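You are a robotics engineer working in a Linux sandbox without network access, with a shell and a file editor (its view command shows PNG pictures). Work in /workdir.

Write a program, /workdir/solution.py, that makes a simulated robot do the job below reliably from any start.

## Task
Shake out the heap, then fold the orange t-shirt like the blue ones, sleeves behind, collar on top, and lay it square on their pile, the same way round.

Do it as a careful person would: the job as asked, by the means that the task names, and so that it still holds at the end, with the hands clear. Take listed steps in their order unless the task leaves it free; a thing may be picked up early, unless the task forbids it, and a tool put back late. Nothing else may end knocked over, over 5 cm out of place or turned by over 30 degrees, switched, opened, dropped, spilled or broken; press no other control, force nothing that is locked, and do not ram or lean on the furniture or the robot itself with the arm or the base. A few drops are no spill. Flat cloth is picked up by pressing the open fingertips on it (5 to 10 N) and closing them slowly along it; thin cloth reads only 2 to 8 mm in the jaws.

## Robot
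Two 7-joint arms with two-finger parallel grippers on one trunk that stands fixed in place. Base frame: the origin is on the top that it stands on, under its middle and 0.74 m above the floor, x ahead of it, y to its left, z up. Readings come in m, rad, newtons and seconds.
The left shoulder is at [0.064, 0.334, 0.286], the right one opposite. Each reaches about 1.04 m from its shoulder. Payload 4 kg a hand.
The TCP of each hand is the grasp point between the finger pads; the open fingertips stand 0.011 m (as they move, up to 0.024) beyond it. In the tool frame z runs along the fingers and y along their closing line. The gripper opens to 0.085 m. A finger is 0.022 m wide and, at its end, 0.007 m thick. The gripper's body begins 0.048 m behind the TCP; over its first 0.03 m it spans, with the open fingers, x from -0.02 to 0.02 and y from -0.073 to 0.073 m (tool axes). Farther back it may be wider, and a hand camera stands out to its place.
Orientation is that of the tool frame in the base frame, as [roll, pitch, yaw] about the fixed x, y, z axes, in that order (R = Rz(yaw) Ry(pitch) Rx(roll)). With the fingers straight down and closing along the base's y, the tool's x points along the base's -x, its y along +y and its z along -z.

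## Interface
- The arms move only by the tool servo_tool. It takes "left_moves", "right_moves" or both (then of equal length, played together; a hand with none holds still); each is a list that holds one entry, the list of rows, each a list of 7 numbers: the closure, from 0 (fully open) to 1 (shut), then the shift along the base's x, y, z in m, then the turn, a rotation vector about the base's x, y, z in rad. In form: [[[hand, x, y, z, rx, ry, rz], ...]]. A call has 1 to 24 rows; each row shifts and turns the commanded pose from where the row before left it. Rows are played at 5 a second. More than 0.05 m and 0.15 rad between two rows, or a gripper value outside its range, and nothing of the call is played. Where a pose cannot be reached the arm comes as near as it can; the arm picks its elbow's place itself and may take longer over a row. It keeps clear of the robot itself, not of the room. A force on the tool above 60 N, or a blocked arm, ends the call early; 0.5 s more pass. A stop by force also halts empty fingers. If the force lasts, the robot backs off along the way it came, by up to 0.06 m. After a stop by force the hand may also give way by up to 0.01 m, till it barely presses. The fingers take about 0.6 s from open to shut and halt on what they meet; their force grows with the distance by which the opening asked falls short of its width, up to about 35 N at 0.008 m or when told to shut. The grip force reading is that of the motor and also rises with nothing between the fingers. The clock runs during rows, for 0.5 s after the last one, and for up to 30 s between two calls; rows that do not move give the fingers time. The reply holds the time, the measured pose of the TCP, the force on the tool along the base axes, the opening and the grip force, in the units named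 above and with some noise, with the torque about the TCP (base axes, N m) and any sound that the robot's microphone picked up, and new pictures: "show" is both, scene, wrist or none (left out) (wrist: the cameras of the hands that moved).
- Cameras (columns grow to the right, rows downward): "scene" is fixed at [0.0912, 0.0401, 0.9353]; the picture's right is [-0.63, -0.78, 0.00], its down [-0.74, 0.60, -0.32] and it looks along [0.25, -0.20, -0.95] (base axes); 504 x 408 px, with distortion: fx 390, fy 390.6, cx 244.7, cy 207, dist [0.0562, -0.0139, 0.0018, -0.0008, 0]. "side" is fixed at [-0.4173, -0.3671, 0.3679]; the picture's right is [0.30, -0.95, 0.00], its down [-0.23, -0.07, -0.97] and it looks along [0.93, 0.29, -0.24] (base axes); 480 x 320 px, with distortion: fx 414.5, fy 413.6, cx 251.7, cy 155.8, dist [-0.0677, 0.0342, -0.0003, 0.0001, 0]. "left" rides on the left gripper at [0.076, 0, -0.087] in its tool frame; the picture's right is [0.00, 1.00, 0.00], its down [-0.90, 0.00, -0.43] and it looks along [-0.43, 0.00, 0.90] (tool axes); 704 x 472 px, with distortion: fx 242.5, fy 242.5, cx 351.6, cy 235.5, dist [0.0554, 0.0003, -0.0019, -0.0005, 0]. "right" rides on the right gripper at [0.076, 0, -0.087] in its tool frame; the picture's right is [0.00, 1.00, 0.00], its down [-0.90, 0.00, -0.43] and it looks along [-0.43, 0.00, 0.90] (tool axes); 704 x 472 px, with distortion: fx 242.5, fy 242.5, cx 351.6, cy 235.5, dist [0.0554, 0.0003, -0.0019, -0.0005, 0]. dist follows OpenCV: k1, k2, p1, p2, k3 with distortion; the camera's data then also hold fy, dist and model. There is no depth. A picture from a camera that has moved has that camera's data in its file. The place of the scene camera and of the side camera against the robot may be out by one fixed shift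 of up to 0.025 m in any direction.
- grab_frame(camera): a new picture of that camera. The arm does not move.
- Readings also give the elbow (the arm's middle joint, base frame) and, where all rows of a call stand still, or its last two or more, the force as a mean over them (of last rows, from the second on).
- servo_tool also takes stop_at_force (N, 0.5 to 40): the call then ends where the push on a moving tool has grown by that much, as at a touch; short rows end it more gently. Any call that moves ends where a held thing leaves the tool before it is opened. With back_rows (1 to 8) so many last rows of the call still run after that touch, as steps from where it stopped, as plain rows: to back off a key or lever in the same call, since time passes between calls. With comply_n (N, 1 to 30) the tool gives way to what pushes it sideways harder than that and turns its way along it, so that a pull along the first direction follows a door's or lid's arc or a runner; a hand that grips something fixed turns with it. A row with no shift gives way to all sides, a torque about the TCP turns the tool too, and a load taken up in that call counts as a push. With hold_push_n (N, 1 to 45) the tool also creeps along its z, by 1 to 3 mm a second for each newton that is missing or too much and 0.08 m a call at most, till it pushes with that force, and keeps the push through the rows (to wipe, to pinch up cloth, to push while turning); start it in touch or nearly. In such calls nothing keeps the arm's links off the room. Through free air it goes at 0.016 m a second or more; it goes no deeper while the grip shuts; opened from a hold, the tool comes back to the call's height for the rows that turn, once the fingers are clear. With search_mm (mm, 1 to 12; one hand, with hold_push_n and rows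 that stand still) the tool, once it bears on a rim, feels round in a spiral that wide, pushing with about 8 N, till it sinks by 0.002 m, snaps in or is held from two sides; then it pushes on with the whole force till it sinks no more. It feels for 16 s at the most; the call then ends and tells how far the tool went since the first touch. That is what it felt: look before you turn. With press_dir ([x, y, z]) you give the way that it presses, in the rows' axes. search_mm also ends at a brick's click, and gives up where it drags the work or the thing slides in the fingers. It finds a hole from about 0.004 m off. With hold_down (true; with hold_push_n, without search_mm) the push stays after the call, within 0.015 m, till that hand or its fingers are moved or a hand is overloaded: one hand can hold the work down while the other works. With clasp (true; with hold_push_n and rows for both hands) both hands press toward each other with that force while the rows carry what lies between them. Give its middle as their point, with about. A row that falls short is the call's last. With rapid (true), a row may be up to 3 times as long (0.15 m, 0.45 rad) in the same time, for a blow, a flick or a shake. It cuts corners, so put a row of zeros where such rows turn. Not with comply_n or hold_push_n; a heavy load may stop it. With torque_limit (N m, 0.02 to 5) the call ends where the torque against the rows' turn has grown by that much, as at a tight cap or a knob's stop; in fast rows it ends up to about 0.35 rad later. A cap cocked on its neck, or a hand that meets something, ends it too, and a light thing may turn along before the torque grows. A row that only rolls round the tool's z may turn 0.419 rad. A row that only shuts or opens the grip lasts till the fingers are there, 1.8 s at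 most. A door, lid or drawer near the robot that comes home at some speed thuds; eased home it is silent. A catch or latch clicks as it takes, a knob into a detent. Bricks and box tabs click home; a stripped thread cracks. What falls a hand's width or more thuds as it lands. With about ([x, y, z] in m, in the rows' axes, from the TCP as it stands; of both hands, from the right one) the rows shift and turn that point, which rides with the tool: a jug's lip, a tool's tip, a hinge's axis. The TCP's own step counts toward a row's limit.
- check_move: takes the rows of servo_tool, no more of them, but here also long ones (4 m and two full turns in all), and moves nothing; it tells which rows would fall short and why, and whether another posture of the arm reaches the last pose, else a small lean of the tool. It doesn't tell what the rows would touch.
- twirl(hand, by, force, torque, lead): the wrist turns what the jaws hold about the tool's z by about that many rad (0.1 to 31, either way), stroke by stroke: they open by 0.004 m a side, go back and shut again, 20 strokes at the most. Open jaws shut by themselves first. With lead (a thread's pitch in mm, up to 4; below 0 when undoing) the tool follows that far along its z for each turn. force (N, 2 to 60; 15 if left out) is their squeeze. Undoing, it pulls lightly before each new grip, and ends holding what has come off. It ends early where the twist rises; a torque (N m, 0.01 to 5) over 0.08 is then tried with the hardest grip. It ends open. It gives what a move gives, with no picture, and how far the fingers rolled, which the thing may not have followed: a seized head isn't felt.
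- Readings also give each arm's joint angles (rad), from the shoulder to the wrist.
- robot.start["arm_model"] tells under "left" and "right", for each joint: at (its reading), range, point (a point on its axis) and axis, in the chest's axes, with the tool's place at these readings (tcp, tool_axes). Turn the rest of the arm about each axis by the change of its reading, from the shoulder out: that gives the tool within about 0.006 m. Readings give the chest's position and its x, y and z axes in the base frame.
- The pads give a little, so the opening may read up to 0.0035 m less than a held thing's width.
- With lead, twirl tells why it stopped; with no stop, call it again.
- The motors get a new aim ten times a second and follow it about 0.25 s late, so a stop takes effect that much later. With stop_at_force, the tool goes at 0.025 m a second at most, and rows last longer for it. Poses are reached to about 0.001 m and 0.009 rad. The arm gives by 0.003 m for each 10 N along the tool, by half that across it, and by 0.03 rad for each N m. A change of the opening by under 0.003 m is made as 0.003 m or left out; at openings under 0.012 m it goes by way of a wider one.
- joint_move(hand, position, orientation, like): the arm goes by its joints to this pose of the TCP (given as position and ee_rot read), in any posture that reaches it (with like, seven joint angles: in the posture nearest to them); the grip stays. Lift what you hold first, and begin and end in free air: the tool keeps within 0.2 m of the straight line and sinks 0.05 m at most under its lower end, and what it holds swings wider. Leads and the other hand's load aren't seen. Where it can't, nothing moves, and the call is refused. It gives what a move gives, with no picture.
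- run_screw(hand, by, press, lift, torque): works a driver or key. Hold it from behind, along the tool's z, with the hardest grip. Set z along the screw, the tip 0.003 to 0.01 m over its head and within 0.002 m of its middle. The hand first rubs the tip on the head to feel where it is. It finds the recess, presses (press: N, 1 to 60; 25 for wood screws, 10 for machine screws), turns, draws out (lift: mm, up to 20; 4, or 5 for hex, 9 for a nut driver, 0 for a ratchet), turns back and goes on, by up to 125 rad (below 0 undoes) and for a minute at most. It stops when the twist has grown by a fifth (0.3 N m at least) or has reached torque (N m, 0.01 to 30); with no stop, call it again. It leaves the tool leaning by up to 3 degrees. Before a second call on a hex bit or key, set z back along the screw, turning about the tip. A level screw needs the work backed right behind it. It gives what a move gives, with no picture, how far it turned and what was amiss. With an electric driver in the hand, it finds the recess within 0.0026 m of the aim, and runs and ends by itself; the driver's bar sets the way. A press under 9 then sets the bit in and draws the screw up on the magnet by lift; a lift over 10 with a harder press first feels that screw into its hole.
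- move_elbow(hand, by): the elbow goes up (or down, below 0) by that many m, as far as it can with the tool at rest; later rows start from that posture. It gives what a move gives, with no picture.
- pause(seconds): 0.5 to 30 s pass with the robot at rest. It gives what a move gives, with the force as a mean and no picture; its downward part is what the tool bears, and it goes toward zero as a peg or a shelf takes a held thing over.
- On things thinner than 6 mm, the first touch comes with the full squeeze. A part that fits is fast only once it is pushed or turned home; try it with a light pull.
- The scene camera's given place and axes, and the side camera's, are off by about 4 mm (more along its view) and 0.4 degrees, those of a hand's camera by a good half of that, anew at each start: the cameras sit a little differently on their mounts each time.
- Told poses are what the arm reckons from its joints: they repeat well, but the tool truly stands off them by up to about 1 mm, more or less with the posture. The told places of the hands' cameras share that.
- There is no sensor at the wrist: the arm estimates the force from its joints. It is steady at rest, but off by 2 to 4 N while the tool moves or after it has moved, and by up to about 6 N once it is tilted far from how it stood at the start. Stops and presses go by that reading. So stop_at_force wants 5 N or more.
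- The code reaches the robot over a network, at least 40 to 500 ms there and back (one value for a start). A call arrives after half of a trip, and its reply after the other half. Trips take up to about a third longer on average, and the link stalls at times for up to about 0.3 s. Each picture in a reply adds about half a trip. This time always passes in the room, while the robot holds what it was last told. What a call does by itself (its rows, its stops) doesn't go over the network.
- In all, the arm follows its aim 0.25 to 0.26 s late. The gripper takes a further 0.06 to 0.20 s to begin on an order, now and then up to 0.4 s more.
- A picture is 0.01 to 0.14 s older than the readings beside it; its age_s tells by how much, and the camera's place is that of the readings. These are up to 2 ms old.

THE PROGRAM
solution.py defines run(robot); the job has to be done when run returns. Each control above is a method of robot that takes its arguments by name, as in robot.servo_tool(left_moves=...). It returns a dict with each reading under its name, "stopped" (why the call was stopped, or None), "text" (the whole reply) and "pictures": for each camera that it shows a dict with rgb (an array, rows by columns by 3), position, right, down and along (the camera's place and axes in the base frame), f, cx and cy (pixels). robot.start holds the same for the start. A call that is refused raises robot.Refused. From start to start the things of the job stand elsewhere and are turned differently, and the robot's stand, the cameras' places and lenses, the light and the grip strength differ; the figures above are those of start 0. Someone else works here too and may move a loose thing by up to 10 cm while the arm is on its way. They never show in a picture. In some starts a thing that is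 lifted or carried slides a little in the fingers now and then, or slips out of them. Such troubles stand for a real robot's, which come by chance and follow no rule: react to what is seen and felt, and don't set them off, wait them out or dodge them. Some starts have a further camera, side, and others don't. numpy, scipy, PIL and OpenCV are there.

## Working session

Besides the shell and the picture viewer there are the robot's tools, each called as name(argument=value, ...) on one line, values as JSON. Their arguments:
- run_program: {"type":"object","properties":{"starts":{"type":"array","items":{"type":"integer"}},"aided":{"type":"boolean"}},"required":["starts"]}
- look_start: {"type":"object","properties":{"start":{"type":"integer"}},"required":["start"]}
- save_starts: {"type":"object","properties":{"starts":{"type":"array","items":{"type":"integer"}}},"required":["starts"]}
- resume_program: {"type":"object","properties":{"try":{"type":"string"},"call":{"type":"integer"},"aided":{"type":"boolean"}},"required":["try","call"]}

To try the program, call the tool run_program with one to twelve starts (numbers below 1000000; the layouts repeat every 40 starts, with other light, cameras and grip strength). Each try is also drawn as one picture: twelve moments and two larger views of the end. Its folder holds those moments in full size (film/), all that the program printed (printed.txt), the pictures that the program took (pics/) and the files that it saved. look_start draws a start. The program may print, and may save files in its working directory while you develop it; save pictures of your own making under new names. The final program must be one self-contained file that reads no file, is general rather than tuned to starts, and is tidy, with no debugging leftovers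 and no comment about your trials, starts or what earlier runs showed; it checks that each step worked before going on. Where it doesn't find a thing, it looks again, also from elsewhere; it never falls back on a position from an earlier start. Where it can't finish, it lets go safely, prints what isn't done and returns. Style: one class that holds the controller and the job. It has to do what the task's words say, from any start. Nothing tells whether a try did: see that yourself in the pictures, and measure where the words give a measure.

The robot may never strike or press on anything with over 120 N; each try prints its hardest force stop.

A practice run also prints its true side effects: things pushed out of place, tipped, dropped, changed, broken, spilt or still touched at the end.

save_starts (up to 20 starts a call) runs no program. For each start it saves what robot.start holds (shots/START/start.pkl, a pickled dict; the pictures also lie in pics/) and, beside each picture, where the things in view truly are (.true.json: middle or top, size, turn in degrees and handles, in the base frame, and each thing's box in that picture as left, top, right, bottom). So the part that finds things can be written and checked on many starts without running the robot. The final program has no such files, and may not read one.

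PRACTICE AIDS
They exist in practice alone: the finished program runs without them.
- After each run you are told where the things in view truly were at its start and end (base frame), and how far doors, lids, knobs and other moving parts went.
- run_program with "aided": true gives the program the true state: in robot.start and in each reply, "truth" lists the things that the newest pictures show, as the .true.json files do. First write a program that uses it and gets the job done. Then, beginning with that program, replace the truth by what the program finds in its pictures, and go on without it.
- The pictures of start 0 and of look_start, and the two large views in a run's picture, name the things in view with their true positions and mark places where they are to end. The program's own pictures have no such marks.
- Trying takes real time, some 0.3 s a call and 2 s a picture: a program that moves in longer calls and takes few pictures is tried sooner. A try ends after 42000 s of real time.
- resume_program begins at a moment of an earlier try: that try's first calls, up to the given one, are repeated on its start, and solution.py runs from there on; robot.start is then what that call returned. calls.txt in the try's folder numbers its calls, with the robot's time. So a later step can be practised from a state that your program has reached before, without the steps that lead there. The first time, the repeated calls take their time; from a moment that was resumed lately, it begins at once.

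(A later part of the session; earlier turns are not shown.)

```bash
cd /workdir/dev; wc -l p/*.py; cat p/1_head.py; cat p/2_motion.py
```

```text
  249 p/1_head.py
  282 p/2_motion.py
  390 p/3_vision.py
  191 p/4_plan.py
  187 p/5_hand.py
  395 p/6_job.py
 1694 total
"""Shake out a heaped t-shirt, fold it like the ones on the pile and lay it on them.

The heap is drawn out by its ends, then laid down by the sleeves and by the hem till it
lies flat and face down. Its sides are folded in. Hung from its shoulders, it is then
laid on the pile hem first, out to the far edge and back, so that the collar ends on top.
"""
import itertools
import re
from collections import namedtuple

import cv2
import numpy as np
from numpy.linalg import norm
from scipy import ndimage
from scipy.spatial.distance import cdist
from scipy.spatial.transform import Rotation

# The arms. Lengths are in m and angles in rad, in the base frame.
HANDS = ("left", "right")
ORDERS = (HANDS, HANDS[::-1])
OTHER = {"left": "right", "right": "left"}
SIDE = {"left": 1, "right": -1}
SHOULDER = {hand: np.array([0.06, 0.33 * SIDE[hand], 0.2857]) for hand in HANDS}
UPPER_ARM, FOREARM, HAND = 0.4208, 0.3143, 0.3095
OPEN = 0.085
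HELD = 0.0012
YAW_RANGE = 2.7
IMPOSSIBLE = 120
TIME_LIMIT, LAST_RESTART = 1700, 1100

# A pose is the TCP's place, the heading of the hand camera's side, the tilt of the
# wrist from the vertical as a vector along the table, and the opening of the jaws.
XY, XYZ, Z, YAW, LEAN, GAP = slice(0, 2), slice(0, 3), 2, 3, slice(4, 6), 6
LEANS = np.array([lean for lean in itertools.product(np.arange(-7, 8) * 0.13, repeat=2)
                  if norm(lean) < 0.95])

# Balls that cover a hand: towards its camera, across the jaws, towards the wrist, radius.
HAND_BALLS = np.array([
    (0, 0, 0, 0.018), (0, 0.03, 0.05, 0.026), (0, -0.03, 0.05, 0.026), (0, 0, 0.09, 0.042),
    (0, 0, 0.14, 0.042), (0, 0, 0.2, 0.04), (0, 0, 0.255, 0.043), (0, 0, 0.31, 0.058),
    (0.078, 0, 0.095, 0.025), (0.055, 0.022, 0.165, 0.028), (0.055, -0.022, 0.165, 0.028)])
ARM_RADII = np.r_[HAND_BALLS[:, 3], 0.046, 0.05, 0.056, 0.08, 0.058, 0.054, 0.05, 0.05]
IN_HAND, IN_UPPER_ARM = slice(0, len(HAND_BALLS)), slice(-3, None)

# Balls that cover the camera post and the foot of each arm: x, y, z, radius.
POST = np.array([(0, 0, 0.02, 0.046)]
                + [(x, 0, 0.09, 0.025) for x in np.arange(-0.09, 0.07, 0.0375)]
                + [(-0.28 * (z - 0.1), 0, z, 0.024) for z in np.arange(0.14, 0.85, 0.05)])
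FEET = np.array([(*SHOULDER[hand][XY], z, radius) for hand in HANDS
                 for z, radius in ((0.04, 0.05), (0.11, 0.05), (0.18, 0.05), (0.2857, 0.065))])
STAND = np.r_[POST, FEET]
UPRIGHTS = np.array([(0, 0), SHOULDER["left"][XY], SHOULDER["right"][XY]])

# The shirt lying flat, x across it and y from the hem to the collar.
HALF_WIDTH, LENGTH, STAR = 0.157, 0.42, np.array([0.0, 0.265])
HALF_OUTLINE = [(HALF_WIDTH, 0), (HALF_WIDTH, 0.255), (0.19, 0.248), (0.225, 0.335),
                (0.125, 0.385), (0.048, LENGTH), (0.02, 0.405)]
OUTLINE = np.array(HALF_OUTLINE + [(-x, y) for x, y in HALF_OUTLINE[::-1]])
RIM = np.concatenate([np.linspace(start, end, int(norm(end - start) / 0.006), endpoint=False)
                      for start, end in zip(OUTLINE, np.roll(OUTLINE, -1, 0))])
CORNERS = np.array([(-HALF_WIDTH, 0), (HALF_WIDTH, 0)])
CUFFS = np.array([(-0.215, 0.315), (0.215, 0.315)])
FOLD_LINE = 0.089

# The height of the pile, and how much of its width and length is too shaded to show blue.
PILE_HEIGHT, PILE_RIM = 0.042, np.array([0.004, 0.008])

# Pictures are redrawn as seen from above, on this grid.
CELL = 0.002
GRID = np.stack(np.meshgrid(np.arange(-0.2, 0.8, CELL), np.arange(-0.7, 0.7, CELL),
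                            indexing="ij"), -1)
UPRIGHT_DISTANCE = norm(GRID[..., None, :] - UPRIGHTS, axis=-1).min(-1)

# A place to pinch and the heading from it out of the cloth. At a tip the jaws close
# across that heading. At an edge they close along it, and only the outer finger moves.
# The leeway is how much farther in it may be pinched to spare the arm.
Spot = namedtuple("Spot", "point out at_edge gap leeway", defaults=(0.026,))
View = namedtuple("View", "rgb warmth seen table orange blue white")
Cloth = namedtuple("Cloth", "mask points outline star view")
Pile = namedtuple("Pile", "centre collar size")
Shape = namedtuple("Shape", "match face_up corners cuffs")
Flat = namedtuple("Flat", "hem ahead share")
Plan = namedtuple("Plan", "cost spots grasps choice")

# Where hands end a drag, its direction, and 1 or -1 as the first point is left or right.
Lay = namedtuple("Lay", "end drag side")
Laid = namedtuple("Laid", "hold lay")

# A way to hold the shirt and drag it down. It gives the most distance between the hands,
# the length that hangs, how far the held tips point ahead, and the sides allowed with their
# costs. The rest is in the lay's axes, for side 1: the boxes that need free table (half
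# width, front, rear, weight), and the pairs of points to be pinched later. These are tips
# unless the way out of their edge is given. If handed, the first is the left hand's.
Hold = namedtuple("Hold", "span drop splay sides boxes pairs")
Pair = namedtuple("Pair", "first second out handed", defaults=(None, False))
BY_ONE_TIP = Hold(
    0.0, 0.46, 1.57, sides=((1, 0),),
    boxes=((0.05, -0.05, -0.3, 0.1), (0.05, -0.33, -0.47, 0.3)),
    pairs=(Pair((0, 0), (0, -0.44)), Pair((0.04, 0), (0.04, -0.35)),
           Pair((-0.04, 0), (-0.04, -0.35))))
BY_A_FLAP = BY_ONE_TIP._replace(drop=0.45)
ROPES = (BY_ONE_TIP, BY_A_FLAP)
BY_THE_ENDS = Hold(
    0.5, 0.27, 0.0, sides=((1, 0), (-1, 0)),
    boxes=((0.235, 0.01, -0.1, 0.03), (0.13, -0.14, -0.29, 0.05)),
    pairs=(Pair((-0.22, -0.02), (0.1, -0.27)), Pair((-0.1, -0.27), (0.22, -0.02))))
BY_THE_SLEEVES = Hold(
    0.44, 0.3, 0.0, sides=((1, 0), (-1, 25)),
    boxes=((0.21, 0.01, -0.04, 0.02), (0.15, -0.08, -0.22, 0.03), (0.16, -0.27, -0.32, 0.2)),
    pairs=(Pair((-0.135, -0.27), (0.135, -0.27), (0, -1), True),))
BY_THE_HEM = Hold(
    0.305, 0.4, 0.8, sides=((-1, 0),),
    boxes=((0.1, 0.02, -0.37, 0.3), (0.155, 0.02, -0.33, 0.06), (0.21, -0.25, -0.32, 0.02),
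           (0.05, -0.395, -0.395, 0.3)),
    pairs=(Pair((0.13, 0), (0.175, -0.28), (1, 0)), Pair((-0.13, 0), (-0.175, -0.28), (-1, 0)),
           Pair((-0.072, -0.352), (0.072, -0.352), (0, -1), True)))
TO_CHANGE_HANDS = Hold(
    0.305, 0.4, 0.8, sides=((1, 30), (-1, 0)),
    boxes=((0.15, 0.02, -0.08, 0.2), (0.15, -0.12, -0.3, 0.02), (0.05, -0.38, -0.38, 0.02)),
    pairs=(Pair((-0.135, 0), (0.135, 0), (0, 1), True),))


class Setback(Exception):
    """A step did not have the effect that the next one needs."""


def wrap(angle):
    return (angle + np.pi) % (2 * np.pi) - np.pi


def unit(vector):
    return vector / np.maximum(norm(vector, axis=-1, keepdims=True), 1e-9)


def heading(vector):
    return np.arctan2(vector[..., 1], vector[..., 0])


def bearing(line):
    """The heading of a line from the right hand to the left, with no jump unless they cross."""
    return np.pi / 2 + wrap(heading(line) - np.pi / 2)


def towards(angle):
    return np.stack([np.cos(angle), np.sin(angle)], -1)


def left_of(vector):
    return np.stack([-vector[..., 1], vector[..., 0]], -1)


def place(origin, ahead, points):
    """Base coordinates of points given as (to the right, ahead) from an origin."""
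    points = np.asarray(points, float)
    return origin + points[..., 1:] * ahead - points[..., :1] * left_of(ahead)


def local(origin, ahead, points):
    """The inverse of place."""
    offset = points - origin
    return np.stack([-(offset * left_of(ahead)).sum(-1), (offset * ahead).sum(-1)], -1)


def excess(amount, scale):
    """A penalty for the part of an amount that lies above zero."""
    return (np.maximum(amount, 0) / scale) ** 2


def tangle(left, right):
    """A penalty for arms that come close, seen from above, with hands at these places."""
    shares = np.array([[0.4], [0.6], [0.8], [1]])
    left, right = (SHOULDER[hand][XY] + shares * (at[..., None, :] - SHOULDER[hand][XY])
                   for hand, at in zip(HANDS, (left, right)))
    return excess(0.125 - norm(left[..., None, :] - right[..., None, :, :], axis=-1)
                  .min((-1, -2)), 0.02)


def lookup(image, points):
    """The values of an image on the grid at places on the table."""
    index = np.rint((points - GRID[0, 0]) / CELL).astype(int)
    index = np.clip(index, 0, np.array(GRID.shape[:2]) - 1)
    return image[index[..., 0], index[..., 1]]


def disc(radius):
    return cv2.getStructuringElement(cv2.MORPH_ELLIPSE, (2 * round(radius / CELL) + 1,) * 2)


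def grown(mask, radius):
    return cv2.dilate(mask.astype(np.uint8), disc(radius)) > 0


def despeckled(mask, radius):
    return cv2.morphologyEx(mask.astype(np.uint8), cv2.MORPH_OPEN, disc(radius)) > 0


def largest(mask):
    labels, count = ndimage.label(mask)
    return labels == 1 + np.argmax(np.bincount(labels.ravel())[1:]) if count else mask


def hull(mask):
    filled = np.zeros(mask.shape, np.uint8)
    if mask.any():
        cv2.fillConvexPoly(filled, cv2.convexHull(cv2.findNonZero(mask.astype(np.uint8))), 1)
    return filled > 0


def area(mask):
    return np.count_nonzero(mask) * CELL ** 2


def pose(xy, z, yaw=0.0, lean=(0, 0), gap=OPEN):
    return np.r_[xy, z, yaw, lean, gap]


def moved(start, xy=None, z=None, yaw=None, lean=None, gap=None):
    """A copy of a pose, or of many, with some parts replaced."""
    result = np.array(start, float)
    for part, value in ((XY, xy), (Z, z), (YAW, yaw), (LEAN, lean), (GAP, gap)):
        if value is not None:
            result[..., part] = value
    return result


def rotation(poses):
    yaw, lean = poses[..., YAW, None], poses[..., LEAN]
    tilt = Rotation.from_rotvec(np.concatenate([left_of(lean), 0 * yaw], -1))
    return tilt * Rotation.from_rotvec(yaw * [0, 0, 1]) * Rotation.from_rotvec([np.pi, 0, 0])


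def fingertip(gap):
    """How far the fingertips stand beyond the TCP at an opening."""
    return np.sqrt(0.057 ** 2 - (gap / 2 - 0.006) ** 2) - 0.0327


def subdivided(starts, ways, step, turn):
    """Poses from the starts through the ways, no more than a step and a turn apart."""
    full = {hand: np.vstack([starts[hand], way]) for hand, way in ways.items()}
    counts = 0
    for way in full.values():
        change = np.diff(way, axis=0)
        tilt = norm(change[:, LEAN], axis=1)
        swing = np.hypot(abs(change[:, YAW]) + 0.45 * tilt, tilt)
        counts = np.maximum(counts, np.maximum(norm(change[:, XYZ], axis=1) / step, swing / turn))
    times = np.concatenate([index + np.linspace(0, 1, int(count) + 2)[1:]
                            for index, count in enumerate(counts)])
    return {hand: np.stack([np.interp(times, np.arange(len(way)), column) for column in way.T], 1)
            for hand, way in full.items()}


class ShirtFolder:
    """Drives both arms through the job."""

    def __init__(self, robot):
        self.robot = robot
        self.reading = robot.start
        self.at = {hand: self.measured(hand) for hand in HANDS}
        self.tint = {}
        self.edge_distance = np.zeros(GRID.shape[:2])
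        self.ease = None
        self.pile = None
        self.places = {}
        self.shapes = self.folded_shapes()
        self.centre = None
        self.lays = []
        self.last = None
        self.missed = []
        self.setbacks = 0
        self.random = np.random.default_rng(0)

    # The model of the arms

    @staticmethod
    def limbs(hand, poses):
        """The centres of the balls that cover an arm with its elbow up."""
        lean, yaw = poses[..., LEAN], poses[..., YAW]
        tilt = norm(lean, axis=-1, keepdims=True)
        up = np.concatenate([lean * np.sinc(tilt / np.pi), np.cos(tilt)], -1)
        out = np.stack([np.cos(yaw), np.sin(yaw), 0 * yaw], -1)
        out -= (out * up).sum(-1, keepdims=True) / (1 + up[..., 2:]) * (up + [0, 0, 1])
        axes = np.stack([out, np.cross(up, out), up], -2)
        wrist = poses[..., XYZ] + HAND * up
        reach = norm(wrist - SHOULDER[hand], axis=-1, keepdims=True)
        ray = (wrist - SHOULDER[hand]) / reach
        along = np.minimum((UPPER_ARM ** 2 - FOREARM ** 2 + reach ** 2) / (2 * reach), UPPER_ARM)
        elbow = (SHOULDER[hand] + ray * along
                 + unit([0, 0, 1] - ray * ray[..., 2:]) * np.sqrt(UPPER_ARM ** 2 - along ** 2))
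        arm = ([wrist + (elbow - wrist) * share for share in (0.25, 0.5, 0.75, 1)]
               + [elbow + (SHOULDER[hand] - elbow) * share for share in (0.2, 0.4, 0.6, 0.8)])
        return np.concatenate([poses[..., None, XYZ] + HAND_BALLS[:, :3] @ axes,
                               np.stack(arm, -2)], -2)

    def strain(self, hand, poses):
        """How near each pose brings an arm to its limits, the stand or the room around."""
        balls = self.limbs(hand, poses)
        tip, wrist, elbow = balls[:, 0], balls[:, 7], balls[:, -5]
        reach = norm(wrist - SHOULDER[hand], axis=1)
        bend = np.arccos(np.clip((unit(wrist - elbow) * unit(tip - wrist)).sum(1), -1, 1))
        arm = wrist[:, XY] - SHOULDER[hand][XY]
        forearm = (wrist - elbow)[:, XY] - poses[:, LEAN] * (wrist - elbow)[:, Z, None]
        twist = poses[:, YAW] - heading(arm) - wrap(heading(forearm) - heading(arm))
        gaps = (cdist(balls.reshape(-1, 3), STAND[:, :3]).reshape(len(poses), -1, len(STAND))
                - ARM_RADII[:, None] - STAND[:, 3])
        own = (norm(balls[:, :4, None] - balls[:, None, IN_UPPER_ARM], axis=-1)
               - ARM_RADII[:4, None] - ARM_RADII[IN_UPPER_ARM])
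        gap = np.min([gaps[:, IN_HAND].min((1, 2)), gaps[:, :, :len(POST)].min((1, 2)),
                      own.min((1, 2)), (balls[:, 3:, 2] - ARM_RADII[3:]).min(1)], 0)
        in_plan = balls[:, IN_HAND, XY]
        astray = ARM_RADII[IN_HAND] + np.minimum(
            -lookup(self.edge_distance, in_plan) - 0.035,
            norm(in_plan - SHOULDER[hand][XY], axis=-1) - 0.46)
        return (excess(0.265 - reach, 0.006) + excess(reach - 0.7, 0.008)
                + excess(bend - 1.9, 0.04) + excess(abs(twist) - YAW_RANGE, 0.1)
                + excess(0.17 - norm(arm, axis=1), 0.02) + excess(abs(heading(arm)) - 1.7, 0.1)
                + excess(0.028 - gap, 0.007) + excess(0.012 - gap, 0.0007)
                + excess(astray.max(1), 0.007))

    def crowding(self, left, right):
        """How near the arms come to each other, for each pair of their poses."""
        distances = cdist(self.limbs("left", left).reshape(-1, 3),
                          self.limbs("right", right).reshape(-1, 3))
        gap = (distances.reshape(len(left), len(ARM_RADII), len(right), -1)
               - ARM_RADII[:, None, None] - ARM_RADII).min((1, 3))
        crossing = np.minimum(tangle(left[:, None, XY], right[:, XY]), 12)
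        return excess(0.035 - gap, 0.008) + excess(0.012 - gap, 0.0007) + crossing

    def ease_map(self, hand):
        """The least strain of a hand over the table, coarsely, at three heights."""
        places = GRID[::10, ::10].reshape(-1, 2)
        outward = unit(places - SHOULDER[hand][XY])
        poses = np.zeros((len(places), 7))
        maps = []
        for z in (0.03, 0.22, 0.42):
            costs = [3 * tilt ** 2 + self.strain(hand, moved(
                poses, places, z, heading(outward) + turn, outward * tilt))
                for tilt in np.arange(-0.8, 0.7, 0.16) for turn in (-1.5, 1.5)]
            coarse = np.minimum(np.min(costs, 0), 30).reshape(GRID[::10, ::10].shape[:2])
            maps.append(ndimage.map_coordinates(
                coarse, np.indices(GRID.shape[:2]) / 10, order=1, mode="nearest"))
        return maps

    # Moving

    def measured(self, hand):
        place_now = np.array(self.reading[hand + "_position"], float)
        turn = Rotation.from_euler("xyz", self.reading[hand + "_ee_rot"])
        up = -turn.apply([0, 0, 1])
        lean = unit(up[XY]) * np.arccos(np.clip(up[Z], -1, 1))
        yaw = heading((Rotation.from_rotvec(np.r_[-left_of(lean), 0]) * turn).apply([1, 0, 0]))
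        rough = (heading(place_now + HAND * up - SHOULDER[hand])
                 - SIDE[hand] * self.reading[hand + "_joint angles"][6])
        gap = 0.0 if self.reading[hand + "_grip_width"] < 0.012 else OPEN
        return pose(place_now[XY], place_now[Z], rough + wrap(yaw - rough), lean, gap)

    def holds(self, hand):
        return self.at[hand][GAP] == 0 and self.reading[hand + "_grip_width"] > HELD

    def route(self, ways, start=None, fixed_end=False):
        """Lean the hands along their ways so that the arms reach and keep clear.

        The leans given in the ways are wishes. Returns the cost and the new ways.
        """
        start = start or self.at
        ways = subdivided(start, ways, 0.14, 0.8)
        count = len(next(iter(ways.values())))
        options, costs = {}, {}
        for hand in HANDS:
            options[hand], costs[hand] = [start[hand][None]], [np.zeros(1)]
            for index in range(count):
                wish = ways[hand][index] if hand in ways else start[hand]
                if hand not in ways or (fixed_end and index == count - 1):
                    poses = wish[None]
                else:
                    poses = moved(np.tile(wish, (len(LEANS), 1)), lean=LEANS + wish[LEAN])
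                cost = self.strain(hand, poses) + 3 * ((poses - wish) ** 2).sum(1)
                best = np.argsort(cost)[:14]
                options[hand].append(poses[best])
                costs[hand].append(cost[best])
        total, links = np.zeros(1), []
        for index in range(1, count + 1):
            left, right = (8 * cdist(options[hand][index][:, LEAN],
                                     options[hand][index - 1][:, LEAN]) ** 2 for hand in HANDS)
            steps = left[:, None, :, None] + right[None, :, None, :]
            steps = steps.reshape(-1, len(total)) + total
            here = (self.crowding(options["left"][index], options["right"][index])
                    + costs["left"][index][:, None] + costs["right"][index])
            links.append(steps.argmin(1))
            total = steps.min(1) + here.ravel()
        state, chosen = total.argmin(), {hand: [] for hand in HANDS}
        for index in range(count, 0, -1):
            for hand, pick in zip(HANDS, divmod(state, len(options["right"][index]))):
                chosen[hand].insert(0, options[hand][index][pick])
            state = links[index - 1][state]
        return total.min() / np.sqrt(count), {hand: np.array(chosen[hand]) for hand in ways}

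    def play(self, ways, step=0.047, **options):
        """Move hands through lists of poses. Returns why they did not arrive, if so.

        A call ends at a row that falls short; the rest is played from where the hands are.
        """
        if step > 0.05:
            options["rapid"] = True
        patience, left_over = 5, True
        while left_over:
            ways = subdivided(self.at, ways, step, 0.42 if step > 0.05 else 0.14)
            moves = {}
            for hand, way in ways.items():
                part = np.vstack([self.at[hand], way[:24]])
                turns = (rotation(part[1:]) * rotation(part[:-1]).inv()).as_rotvec()
                rows = np.c_[np.clip(1 - part[1:, GAP] / OPEN, 0, 1),
                             np.diff(part[:, XYZ], axis=0), turns]
                moves[hand + "_moves"] = [rows.tolist()]
            self.reading = self.robot.servo_tool(**moves, **options)
            short = re.search(r"out of reach.*?row (\d+)", self.reading["text"])
            done = int(short[1]) if short else len(rows)
            aims = {hand: way[done - 1] for hand, way in ways.items()}
            self.at.update(aims)
            self.take_stock(bool(short or self.reading["stopped"]))
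            if self.reading["stopped"]:
                return self.reading["stopped"]
            ways = {hand: way[done:] for hand, way in ways.items()}
            left_over = len(next(iter(ways.values())))
            if short:
                patience -= 1
                miss = max(norm(self.at[hand][XYZ] - aims[hand][XYZ]) for hand in ways)
                if not patience or miss > (0.04 if left_over else 0.012):
                    return "an arm cannot go that way"
                self.raise_elbows()
        return None

    def take_stock(self, cut_short=False):
        """Adopt the measured poses, except where the commanded one is only loaded."""
        for hand, aim in self.at.items():
            now = self.measured(hand)
            loaded = aim[GAP] == 0 or aim[Z] < 0.075
            if cut_short or not loaded or norm(now[XYZ] - aim[XYZ]) > 0.009:
                self.at[hand] = moved(now, gap=aim[GAP])

    def move(self, ways, **options):
        """Play ways that have to run to their end and must not lose what is held."""
        holding = [hand for hand in ways if self.holds(hand) and ways[hand][-1][GAP] == 0]
        stopped = self.play(ways, **options)
        if stopped:
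            raise Setback(stopped)
        if not all(self.holds(hand) for hand in holding):
            raise Setback("the shirt slipped from the fingers")

    def arc(self, hand, goal, turning, tuck, height, leader):
        """A way round the shoulder, drawn in to `tuck`, after the leader's if there is one."""
        ends = np.array([self.at[hand], goal])
        arms = ends[:, XY] - SHOULDER[hand][XY]
        shares = np.linspace(0, 1, 7)
        if leader:
            shares = np.clip(np.linspace(0, 1.6, 10) - 0.6 * (hand != leader), 0, 1)
        radii = np.interp(shares, (0, 1), norm(arms, axis=1))
        radii -= np.maximum(radii - tuck, 0) * np.interp(shares, (0, 0.3, 0.7, 1), (0, 1, 1, 0))
        angles = np.interp(shares, (0, 1), heading(arms))
        way = ends[0] + shares[:, None] * (goal - ends[0])
        return np.vstack([moved(
            way, SHOULDER[hand][XY] + radii[:, None] * towards(angles), np.maximum(way[:, Z], height),
            angles + np.interp(shares, turning, ends[:, YAW] - heading(arms)), gap=goal[GAP]), goal])

    def hazard(self, ways):
        """How near the arms come to each other on their ways if one lags a little."""
        ways = subdivided(self.at, ways, 0.045, 0.3)
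        count = len(next(iter(ways.values())))
        left, right = (ways.get(hand, np.tile(self.at[hand], (count, 1))) for hand in HANDS)
        return np.tril(np.triu(self.crowding(left, right), -2), 2).max()

    def travel(self, goals, fixed_end=True):
        """Bring empty hands to poses by the least strained of some arcs, or by the next best."""
        arcs = list(itertools.product(((0, 1), (0, 0.4), (0.6, 1)), (1.0, 0.33), (0.17, 0.33),
                                      (None, *goals) if len(goals) == 2 else (None,)))
        for _ in range(3):
            self.raise_elbows()
            plans = []
            for arc in arcs:
                cost, ways = self.route({hand: self.arc(hand, goal, *arc)
                                         for hand, goal in goals.items()}, fixed_end=fixed_end)
                plans.append((cost + self.hazard(ways) + 0.1 * len(plans), arc, ways))
                if min(plan[0] for plan in plans) < 2 + 0.5 * len(plans):
                    break
            _, arc, ways = min(plans, key=lambda plan: plan[0])
            stopped = self.play(ways, step=0.11)
            if not stopped:
                return
            arcs.remove(arc)
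        raise Setback(stopped)

    def raise_elbows(self):
        """Undo the drift of the elbows from their upright planes, with the hands at rest.

        An upper arm that has rolled far would flip over, so it is unwound instead.
        """
        for hand in HANDS:
            if norm(self.limbs(hand, self.at[hand])[-5] - self.reading[hand + "_elbow"]) < 0.06:
                continue
            if abs(self.reading[hand + "_joint angles"][2]) < 1.2:
                try:
                    self.reading = self.robot.move_elbow(hand=hand, by=0.2)
                except self.robot.Refused:
                    continue
                self.take_stock()
            elif self.at[hand][Z] > 0.15 and not all(map(self.holds, HANDS)):
                self.square_arm(hand)

    def square_arm(self, hand):
        """Unwind the joints of an arm, in free air, to the posture that the model assumes."""
        if abs(self.reading[hand + "_joint angles"][2]) < 0.3:
            return
        here = self.at[hand]
        balls = self.limbs(hand, here) - SHOULDER[hand]
        arm = heading(balls[7])
        here = moved(here, yaw=np.clip(here[YAW], arm - 2.8, arm + 2.8))
        upper, fore, tool = (np.arctan2(link[XY] @ towards(arm), link[Z]) for link in
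                             (balls[-5], balls[7] - balls[-5], balls[0] - balls[7]))
        like = [-SIDE[hand] * arm, upper, 0, wrap(fore - upper), 0, wrap(tool - fore),
                SIDE[hand] * (arm - here[YAW])]
        try:
            self.reading = self.robot.joint_move(
                hand=hand, position=here[XYZ].tolist(), like=[float(q) for q in like],
                orientation=rotation(here).as_euler("xyz").tolist())
        except self.robot.Refused:
            return
        self.take_stock()

    @staticmethod
    def parked(hand):
        return pose((0.36, 0.5 * SIDE[hand]), 0.33)
```

```bash
cd /workdir/dev; cat p/3_vision.py
```

```text
    # Seeing

    def view(self, camera, height=None):
        """Take a picture, redraw it from above and sort its colours."""
        picture = self.robot.grab_frame(camera=camera)["pictures"][camera]
        eye = np.array(picture["position"], float)
        level = self.ground(GRID) + 0.005 if height is None else np.full(GRID.shape[:2], height)
        rays = np.dstack([GRID, level]) - eye
        x, y, depth = (rays @ np.array(picture[axis]) for axis in ("right", "down", "along"))
        x, y = x / np.maximum(depth, 0.01), y / np.maximum(depth, 0.01)
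        k1, k2, p1, p2, k3 = picture.get("dist", np.zeros(5))
        r2 = np.minimum(x * x + y * y, 4)
        scale = 1 + r2 * (k1 + r2 * (k2 + r2 * k3))
        column = (x * scale + 2 * p1 * x * y + p2 * (r2 + 2 * x * x)) * picture["f"] + picture["cx"]
        row = ((y * scale + 2 * p2 * x * y + p1 * (r2 + 2 * y * y))
               * picture.get("fy", picture["f"]) + picture["cy"])
        rows, columns = picture["rgb"].shape[:2]
        seen = (r2 < 4) & (column > 2) & (column < columns - 3) & (row > 2) & (row < rows - 3)
        seen &= ~self.hidden(camera, eye, rays[::4, ::4])
        if height is None:
            for z in (PILE_HEIGHT / 2, PILE_HEIGHT):
                passes = eye[XY] + rays[..., XY] * (z - eye[Z]) / rays[..., 2:]
                seen &= (level > z) | (self.pile_distance(passes) > -0.003)
        rgb = cv2.remap(picture["rgb"], column.astype(np.float32), row.astype(np.float32),
                        cv2.INTER_LINEAR)
        foot = eye[XY] - rays[..., XY] * eye[Z] / np.minimum(rays[..., 2:], -0.01)
        return self.sort_colours(camera, rgb, seen, lookup(self.edge_distance, foot) > 0.01)

    def sort_colours(self, camera, rgb, seen, inland):
        """Sort cells by their colour against that of the table.

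        Bright light pales the shirt to the colour of the floor, so the limit for orange
        goes lower than that only inland, where there is table behind it.
        """
        shade = np.log(cv2.GaussianBlur(rgb, (3, 3), 0) + 8.0)
        colour = np.dstack([shade[..., 0] - shade[..., 1], shade[..., 2] - shade[..., 1],
                            shade[..., 1]])
        green = seen & (colour[..., 0] < -0.06) & (colour[..., 1] < 0.02) & (shade[..., 1] > 4)
        if green.sum() < 500:
            green = np.ones_like(seen)
        tint = self.tint.setdefault(camera, np.median(colour[green][:, :2], 0))
        level = np.median(colour[green][:, 2])
        red, blue, light = np.moveaxis(colour - [*tint, level], -1, 0)
        warmth = red - blue
        seen = seen & ~grown(despeckled((light < -0.6) & (abs(warmth) < 0.3), 0.004), 0.004)
        warm = warmth[~grown(~(seen & inland & (warmth > 0.15)), 0.008)]
        pale = np.percentile(warm, 10) if len(warm) else 0.5
        orange = seen & (warmth > np.where(inland, np.clip(0.55 * pale, 0.15, 0.42),
                                           np.clip(0.8 * pale, 0.42, 0.55)))
        white = (seen & ~orange & (warmth > -0.42) & (red > 0.08)
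                 & (light > min(0.2, np.log(240) - level)))
        return View(rgb, warmth, seen, table=seen & ~orange & (abs(red) < 0.11) & (abs(blue) < 0.11),
                    orange=orange, blue=seen & (warmth < -0.2), white=white)

    def hidden(self, camera, eye, rays):
        """The cells that the robot hides from a camera."""
        balls = [STAND]
        for hand in HANDS:
            arm = np.c_[self.limbs(hand, self.at[hand]), ARM_RADII]
            balls.append(arm[len(HAND_BALLS):] if hand == camera else arm)
        balls = np.concatenate(balls)
        offsets = balls[:, :3] - eye
        along = unit(rays) @ offsets.T
        blocked = (along > 0) & ((offsets ** 2).sum(1) - along ** 2 < balls[:, 3] ** 2)
        return np.kron(blocked.any(-1), np.ones((4, 4), bool))

    def hold_camera_over(self, centre, points=None, height=0.55):
        """Bring a hand's camera over a place and park the other hand. Returns the hand."""
        choices = []
        for hand, turn, tilt, drop in itertools.product(
                HANDS, np.arange(-1.5, 1.6, 0.5), (0, 0.2), (0, 0.05, 0.1, 0.15)):
            yaw = heading(centre - SHOULDER[hand][XY]) + turn
            ahead = towards(yaw)
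            goal = pose(centre + ahead * ((height - drop) * np.tan(0.13 - tilt) - 0.076 + 0.087 * tilt),
                        height - drop - 0.087 - 0.076 * tilt, yaw, -ahead * tilt)
            depth = 0 if points is None else np.ptp(points @ ahead)
            cost = (self.strain(hand, goal[None])[0] + 12 * drop + 3 * tilt + 8 * depth
                    + 0.3 * abs(turn) + self.tangle_with_parked(hand, goal))
            choices.append((cost, hand, goal))
        _, hand, goal = min(choices, key=lambda choice: choice[0])
        self.travel({hand: goal, OTHER[hand]: self.parked(OTHER[hand])})
        for each in HANDS:
            self.square_arm(each)
        self.play({hand: [self.at[hand]]})
        return hand

    def tangle_with_parked(self, hand, goal):
        poses = {hand: goal, OTHER[hand]: self.parked(OTHER[hand])}
        return self.crowding(poses["left"][None], poses["right"][None])[0, 0]

    @staticmethod
    def table_top(views):
        """The outline of the table in all views, less the floor that the first two see in it."""
        top = hull(np.any([largest(despeckled(view.table, 0.012)) for view in views], 0)
                   | (norm(GRID, axis=-1) < 0.06))
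        seen, known = np.any([
            (view.seen, view.table | view.blue | grown(largest(despeckled(
                view.orange & ~grown(~top, 0.02), 0.006)), 0.03)) for view in views[:2]], 0)
        floor = despeckled(seen & ~known, 0.004) & grown(~top, 0.06)
        return ndimage.binary_fill_holes(largest(top & ~floor))

    def survey(self):
        """Find the table top, the heap and the pile."""
        for hand in HANDS:
            self.square_arm(hand)
        for reach, spread in ((0.38, 0.28), (0.3, 0.2), (0.42, 0.4)):
            self.travel({hand: pose((reach, spread * SIDE[hand]), 0.44) for hand in HANDS})
            self.play({"left": [self.at["left"]]})
            views = [self.view(hand, 0.0) for hand in HANDS]
            self.travel({hand: self.parked(hand) for hand in HANDS})
            views.append(self.view("scene", 0.0))
            top = self.table_top(views)
            heap, pile = (max((largest(despeckled(getattr(view, colour) & top, 0.006))
                               for view in views), key=area) for colour in ("orange", "blue"))
            if area(heap) > 0.003 and area(pile) > 0.003:
                self.edge_distance = CELL * (ndimage.distance_transform_edt(top)
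                                             - ndimage.distance_transform_edt(~top))
                self.ease = {hand: self.ease_map(hand) for hand in HANDS}
                self.centre = GRID[heap].mean(0)
                if self.find_pile(GRID[pile].mean(0)):
                    return
        raise Setback("the heap or the pile is not to be seen")

    def find_pile(self, near):
        """Measure the pile from straight above, unless a part of it is covered.

        Its print lies at the end of the fold, opposite the collar.
        """
        for _ in range(3):
            view = self.view(self.hold_camera_over(near, height=0.48), PILE_HEIGHT - 0.006)
            blue = self.blue_mask(view)
            if area(blue) < 0.003:
                continue
            centre, sides, angle = cv2.minAreaRect(GRID[blue].astype(np.float32))
            centre, offset = np.array(centre), norm(centre - near)
            near = centre
            star = largest(despeckled(view.white & hull(blue), 0.004))
            if offset < 0.04:
                if not (star.any() and 0.175 < min(sides) < 0.21 < max(sides) < 0.26):
                    return False
                collar = towards(np.radians(angle + 90 * (sides[1] > sides[0])))
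                collar *= np.sign(collar @ (centre - GRID[star].mean(0)))
                self.pile = Pile(centre, collar, np.sort(sides) + PILE_RIM)
                self.edge_distance = np.maximum(self.edge_distance, 0.025 - self.pile_distance(GRID))
                self.places.clear()
                return True
        return False

    def pile_distance(self, points):
        """How far points lie outside the pile; negative on it."""
        if self.pile is None:
            return np.ones(points.shape[:-1])
        beyond = abs(local(self.pile.centre, self.pile.collar, points)) - self.pile.size / 2
        return norm(np.maximum(beyond, 0), axis=-1) + np.minimum(beyond.max(-1), 0)

    def ground(self, points):
        return PILE_HEIGHT * (self.pile_distance(points) < 0)

    def shirt_mask(self, view):
        """The shirt, and its print if that shows."""
        orange = despeckled(view.orange & (self.edge_distance > -0.004), 0.002)
        labels, count = ndimage.label(despeckled(view.white & hull(largest(orange)), 0.002))
        star = np.zeros_like(orange)
        for label in range(1, count + 1):
            patch = labels == label
            rim = grown(patch, 0.008) & ~grown(patch, 0.002)
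            if rim.any() and orange[rim].mean() > 0.4 and view.blue[rim].mean() < 0.08:
                star |= patch
        mask = largest(orange | (grown(star, 0.004) & hull(largest(orange))))
        return ndimage.binary_fill_holes(mask), star

    def look(self, expected=None, height=None):
        """Find the shirt, from more than one place if a part of it is out of sight."""
        centre = self.centre if expected is None else expected.mean(0)
        merged = None
        for attempt in range(5):
            view = self.view(self.hold_camera_over(centre, expected), height)
            if not attempt and self.pile_has_moved(view):
                self.find_pile(GRID[self.blue_mask(view)].mean(0))
                view = self.view(self.hold_camera_over(centre, expected), height)
            if merged is not None:
                fill = view.seen & ~merged.seen
                view = View(np.where(fill[..., None], view.rgb, merged.rgb),
                            *(np.where(fill, new, old) for new, old in zip(view[1:], merged[1:])))
            mask, star = self.shirt_mask(view)
            if area(mask) < 0.004:
                merged, expected = None, None
                centre = np.array([0.28, 0.2 * (attempt % 3 - 1)])
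                continue
            unseen = grown(mask, 0.006) & ~view.seen & (UPRIGHT_DISTANCE > 0.09)
            self.centre = GRID[mask].mean(0)
            if merged is not None or (area(unseen) < 2e-4 and norm(self.centre - centre) < 0.1):
                outline = GRID[mask & ~ndimage.binary_erosion(mask)]
                return Cloth(mask, GRID[mask], outline, star, view)
            if norm(self.centre - centre) < 0.1:
                merged, centre = view, (GRID[unseen].mean(0) + self.centre) / 2
            else:
                centre = self.centre
        raise Setback("the shirt is not to be seen")

    def blue_mask(self, view):
        return largest(despeckled(view.blue & (self.edge_distance > 0), 0.004))

    def pile_has_moved(self, view):
        distance = self.pile_distance(GRID)
        return area(self.blue_mask(view)) > 0.003 and (
            area(self.blue_mask(view) & (distance > 0.045)) > 0.001
            or area(despeckled(view.table & (distance < -0.025), 0.004)) > 0.001)

    def still_there(self, cloth, hand, point):
        """Whether a hovering hand sees the shirt where it lay before."""
        view = self.view(hand)
        inside = ~grown(~cloth.mask, 0.02) & (norm(GRID - point, axis=-1) < 0.2)
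        return area(despeckled(inside & (view.table | view.blue), 0.004)) < 0.0005

    # Recognising how the shirt lies

    @staticmethod
    def thumbnail(mask, spot, ahead):
        """A coarse picture of a mask around a cell, with a direction upward."""
        axes = 4 * np.array([-left_of(ahead), ahead])[:, ::-1].T
        warp = np.c_[axes, np.array(spot)[::-1] - axes @ [39.5, 39.5]]
        flags = cv2.INTER_LINEAR | cv2.WARP_INVERSE_MAP
        soft = cv2.blur(mask.astype(np.float32), (5, 5))
        return cv2.warpAffine(soft, warp, (80, 80), flags=flags).ravel()

    def folded_shapes(self):
        """The outlines of the shirt folded once, along any line, and where that line is."""
        pictures, layouts = [], []
        for normal in towards(np.radians(np.arange(0, 360, 5))):
            extent = (OUTLINE @ normal).max()
            for flap in np.arange(0, extent - normal @ (0, LENGTH / 2), 0.015):
                origin = normal * (extent - flap)
                outline = local(origin, normal, OUTLINE) / CELL
                picture = np.zeros((280, 480), np.uint8)
                for mirror in (1, -1):
                    cells = outline * (-1, mirror) + (240, 280)
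                    cv2.fillPoly(picture, [np.int32(cells * 16)], 1, shift=4)
                moments = cv2.moments(picture)
                row, column = np.array([moments["m01"], moments["m10"]]) / moments["m00"]
                pictures.append(self.thumbnail(picture, (row, column), np.array([1.0, 0.0])))
                layouts.append((origin, normal, np.array([240 - column, row - 280]) * CELL))
        return np.array(pictures), layouts

    def recognise(self, cloth, drag):
        """Match the shirt, just laid down along a direction, to one folded once.

        Its corners and its cuffs, left before right as seen from above, are None where one
        is covered, and so is the face that is up where the flap may cover the print.
        """
        pictures, layouts = self.shapes
        centre = cloth.points.mean(0)
        aheads = towards(heading(drag) + np.radians(np.arange(-20, 21, 2.5)))
        seen = np.array([self.thumbnail(cloth.mask, (centre - GRID[0, 0]) / CELL, ahead)
                         for ahead in aheads])
        common = pictures @ seen.T
        match = common / ((pictures ** 2).sum(1)[:, None] + (seen ** 2).sum(1) - common)
        starred = area(cloth.star) > 0.0003
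        if starred:
            stars = np.array([self.folded(layout, STAR) for layout in layouts])
            found = local(centre, aheads, GRID[cloth.star].mean(0))
            match -= np.maximum(cdist(stars, found) - 0.045, 0)
        index, turn = np.unravel_index(match.argmax(), match.shape)
        origin, normal, _ = layout = layouts[index]

        def at(point):
            return place(centre, aheads[turn], self.folded(layout, point))

        def covered(point):
            twin = point - 2 * ((point - origin) @ normal) * normal
            return cv2.pointPolygonTest(OUTLINE.astype(np.float32), tuple(twin), True)

        def landmarks(points, least, most):
            found = []
            for point in points:
                inside = point + 0.06 * unit(np.array([0, 0.23]) - point)
                tip = self.tip_near(cloth, at(point), unit(at(point) - at(inside)))
                if tip is None or covered(point) > 0.028:
                    return None
                found.append(tip)
            return found if least < norm(found[0] - found[1]) < most else None

        face_up = None if covered(STAR) > 0 else False
        if starred or self.print_peeps_out(cloth):
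            face_up = bool((STAR - origin) @ normal < 0.02)
        return Shape(match[index, turn], face_up,
                     landmarks(CORNERS, 0.19, 0.345), landmarks(CUFFS, 0.15, 0.5))

    def print_peeps_out(self, cloth):
        inside = ~grown(~cloth.mask, 0.008) & (self.edge_distance > 0.02) & ~cloth.view.table
        warmth = cloth.view.warmth[inside & cloth.view.seen]
        return np.sum(warmth < 0.62 * np.percentile(warmth, 10)) >= 6

    @staticmethod
    def folded(layout, points):
        """Where points of the flat shirt come to lie, from the middle of the folded one."""
        origin, normal, middle = layout
        points = local(origin, normal, points)
        points[..., 1] = -abs(points[..., 1])
        return points - middle

    @staticmethod
    def tip_near(cloth, point, outward):
        """The point of the outline that sticks out farthest near a place, if it is a tip."""
        near = cloth.outline[norm(cloth.outline - point, axis=1) < 0.055]
        if not len(near):
            return None
        tip = near[np.argmax(near @ outward)]
        sharp = area(norm(cloth.points - tip, axis=1) < 0.03) < 0.46 * np.pi * 0.03 ** 2
        return tip if sharp else None

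    def meets_pile(self, cloth):
        return self.pile_distance(cloth.outline).min() < 0.02

    def free_side(self, middle, ahead):
        """1 or -1 as the right or the left side of the shirt is turned away from the pile."""
        return 1 if local(middle, ahead, self.pile.centre)[0] < 0 else -1

    def fit_flat(self, cloth, collar):
        """Bend the outline of the flat shirt onto the one seen.

        Returns the middle of the hem, the direction to the collar and the share of the
        outline that is where it should be, but for the sleeves and a side against the pile.
        """
        samples = RIM[(RIM[:, 1] < 0.22) | (abs(RIM[:, 0]) < 0.115)]
        if self.meets_pile(cloth):
            side = self.free_side(cloth.points.mean(0), collar)
            samples = samples[(samples[:, 0] * side > -0.06) | (samples[:, 1] < 0.03)]

        def basis(points):
            x, y = points[:, 0], points[:, 1] - LENGTH / 2
            return np.c_[np.ones_like(x), x, y, 5 * x * y, 5 * y * y]

        start = place(cloth.points.mean(0), collar, samples - (0, 0.21))
        rigid = np.linalg.lstsq(basis(samples), start, rcond=None)[0]
        terms, stiffness = rigid, np.diag([0, 0.02, 0.02, 0.05, 0.05])
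        for reach in np.geomspace(0.04, 0.008, 40):
            guess = basis(samples) @ terms
            distances = cdist(guess, cloth.outline)
            nearest, miss = cloth.outline[distances.argmin(1)], distances.min(1)
            visible = (lookup(self.edge_distance, guess) > 0.004) & lookup(cloth.view.seen, guess)
            weighted = basis(samples).T * visible / (1 + (miss / reach) ** 4)
            prior = np.vstack([terms[0], unit(terms[1:3]), np.zeros((2, 2))])
            terms = np.linalg.solve(weighted @ basis(samples) + stiffness,
                                    weighted @ nearest + stiffness @ prior)
        hem, waist, neck = basis(np.array([(0, 0), (0, 0.13), (0, LENGTH)])) @ terms
        ahead = unit(neck - waist)
        sizes = norm(terms[1:3], axis=1)
        share = np.mean(miss[visible] < 0.012) * (0.9 < sizes.min() and sizes.max() < 1.1)
        return Flat(neck + ahead * ((hem - neck) @ ahead), ahead, share)

    @staticmethod
    def side_edge(cloth, flat, side, rows, width=0.008):
        """How far out the shirt reaches on one side, around each of some rows."""
        x, y = local(flat.hem, flat.ahead, cloth.points).T
        return np.array([(side * x)[abs(y - row) < width].max() for row in rows])

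    def fit_fold(self, cloth, flat, side):
        """The axes of the shirt, from the edge of a side that is folded in."""
        rows = np.linspace(0.05, 0.33, 8)
        slope, offset = np.polyfit(rows, self.side_edge(cloth, flat, side, rows, 0.016), 1)
        if abs(slope) > 0.2 or abs(offset + 0.2 * slope - FOLD_LINE) > 0.04:
            raise Setback("a side is not folded in straight")
        return Flat(place(flat.hem, flat.ahead, (side * (offset - FOLD_LINE), 0)),
                    unit(place(0, flat.ahead, (side * slope, 1))), flat.share)

    def fit_strip(self, cloth, flat):
        """The axes of the shirt with its sides folded in, and the share of it that is even."""
        y = local(flat.hem, flat.ahead, cloth.points)[:, 1]
        rows = np.linspace(y.min() + 0.04, y.max() - 0.07, 14)
        right, left = (self.side_edge(cloth, flat, side, rows, 0.004) for side in (1, -1))
        slope, offset = np.polyfit(rows, (right - left) / 2, 1)
        hem = np.percentile(y, 2) - 0.004
        even = abs(right + left - 2 * FOLD_LINE) < 0.029
        return Flat(place(flat.hem, flat.ahead, (offset + slope * hem, hem)),
                    unit(place(0, flat.ahead, (slope, 1))),
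                    even.mean() * (abs(y.max() - hem - LENGTH) < 0.04))

    def overhang(self, hand, flat, side):
        """How far outside the fold line the fold lies, beside the hand that is making it."""
        view = self.view(hand, 0.014)
        rows = local(flat.hem, flat.ahead, self.at[hand][XY])[1] + np.arange(-0.07, 0.071, 0.01)
        columns = np.arange(0.05, 0.17, CELL)
        found = []
        for row in rows[(rows > 0.015) & (rows < 0.355)]:
            cells = place(flat.hem, flat.ahead, np.c_[side * columns, np.full(len(columns), row)])
            edge = columns[lookup(view.orange, cells)].max(initial=0)
            if edge and lookup(view.table, cells)[columns < edge + 0.014].any():
                found.append(edge - FOLD_LINE)
        return np.median(found) if len(found) > 1 else None
```

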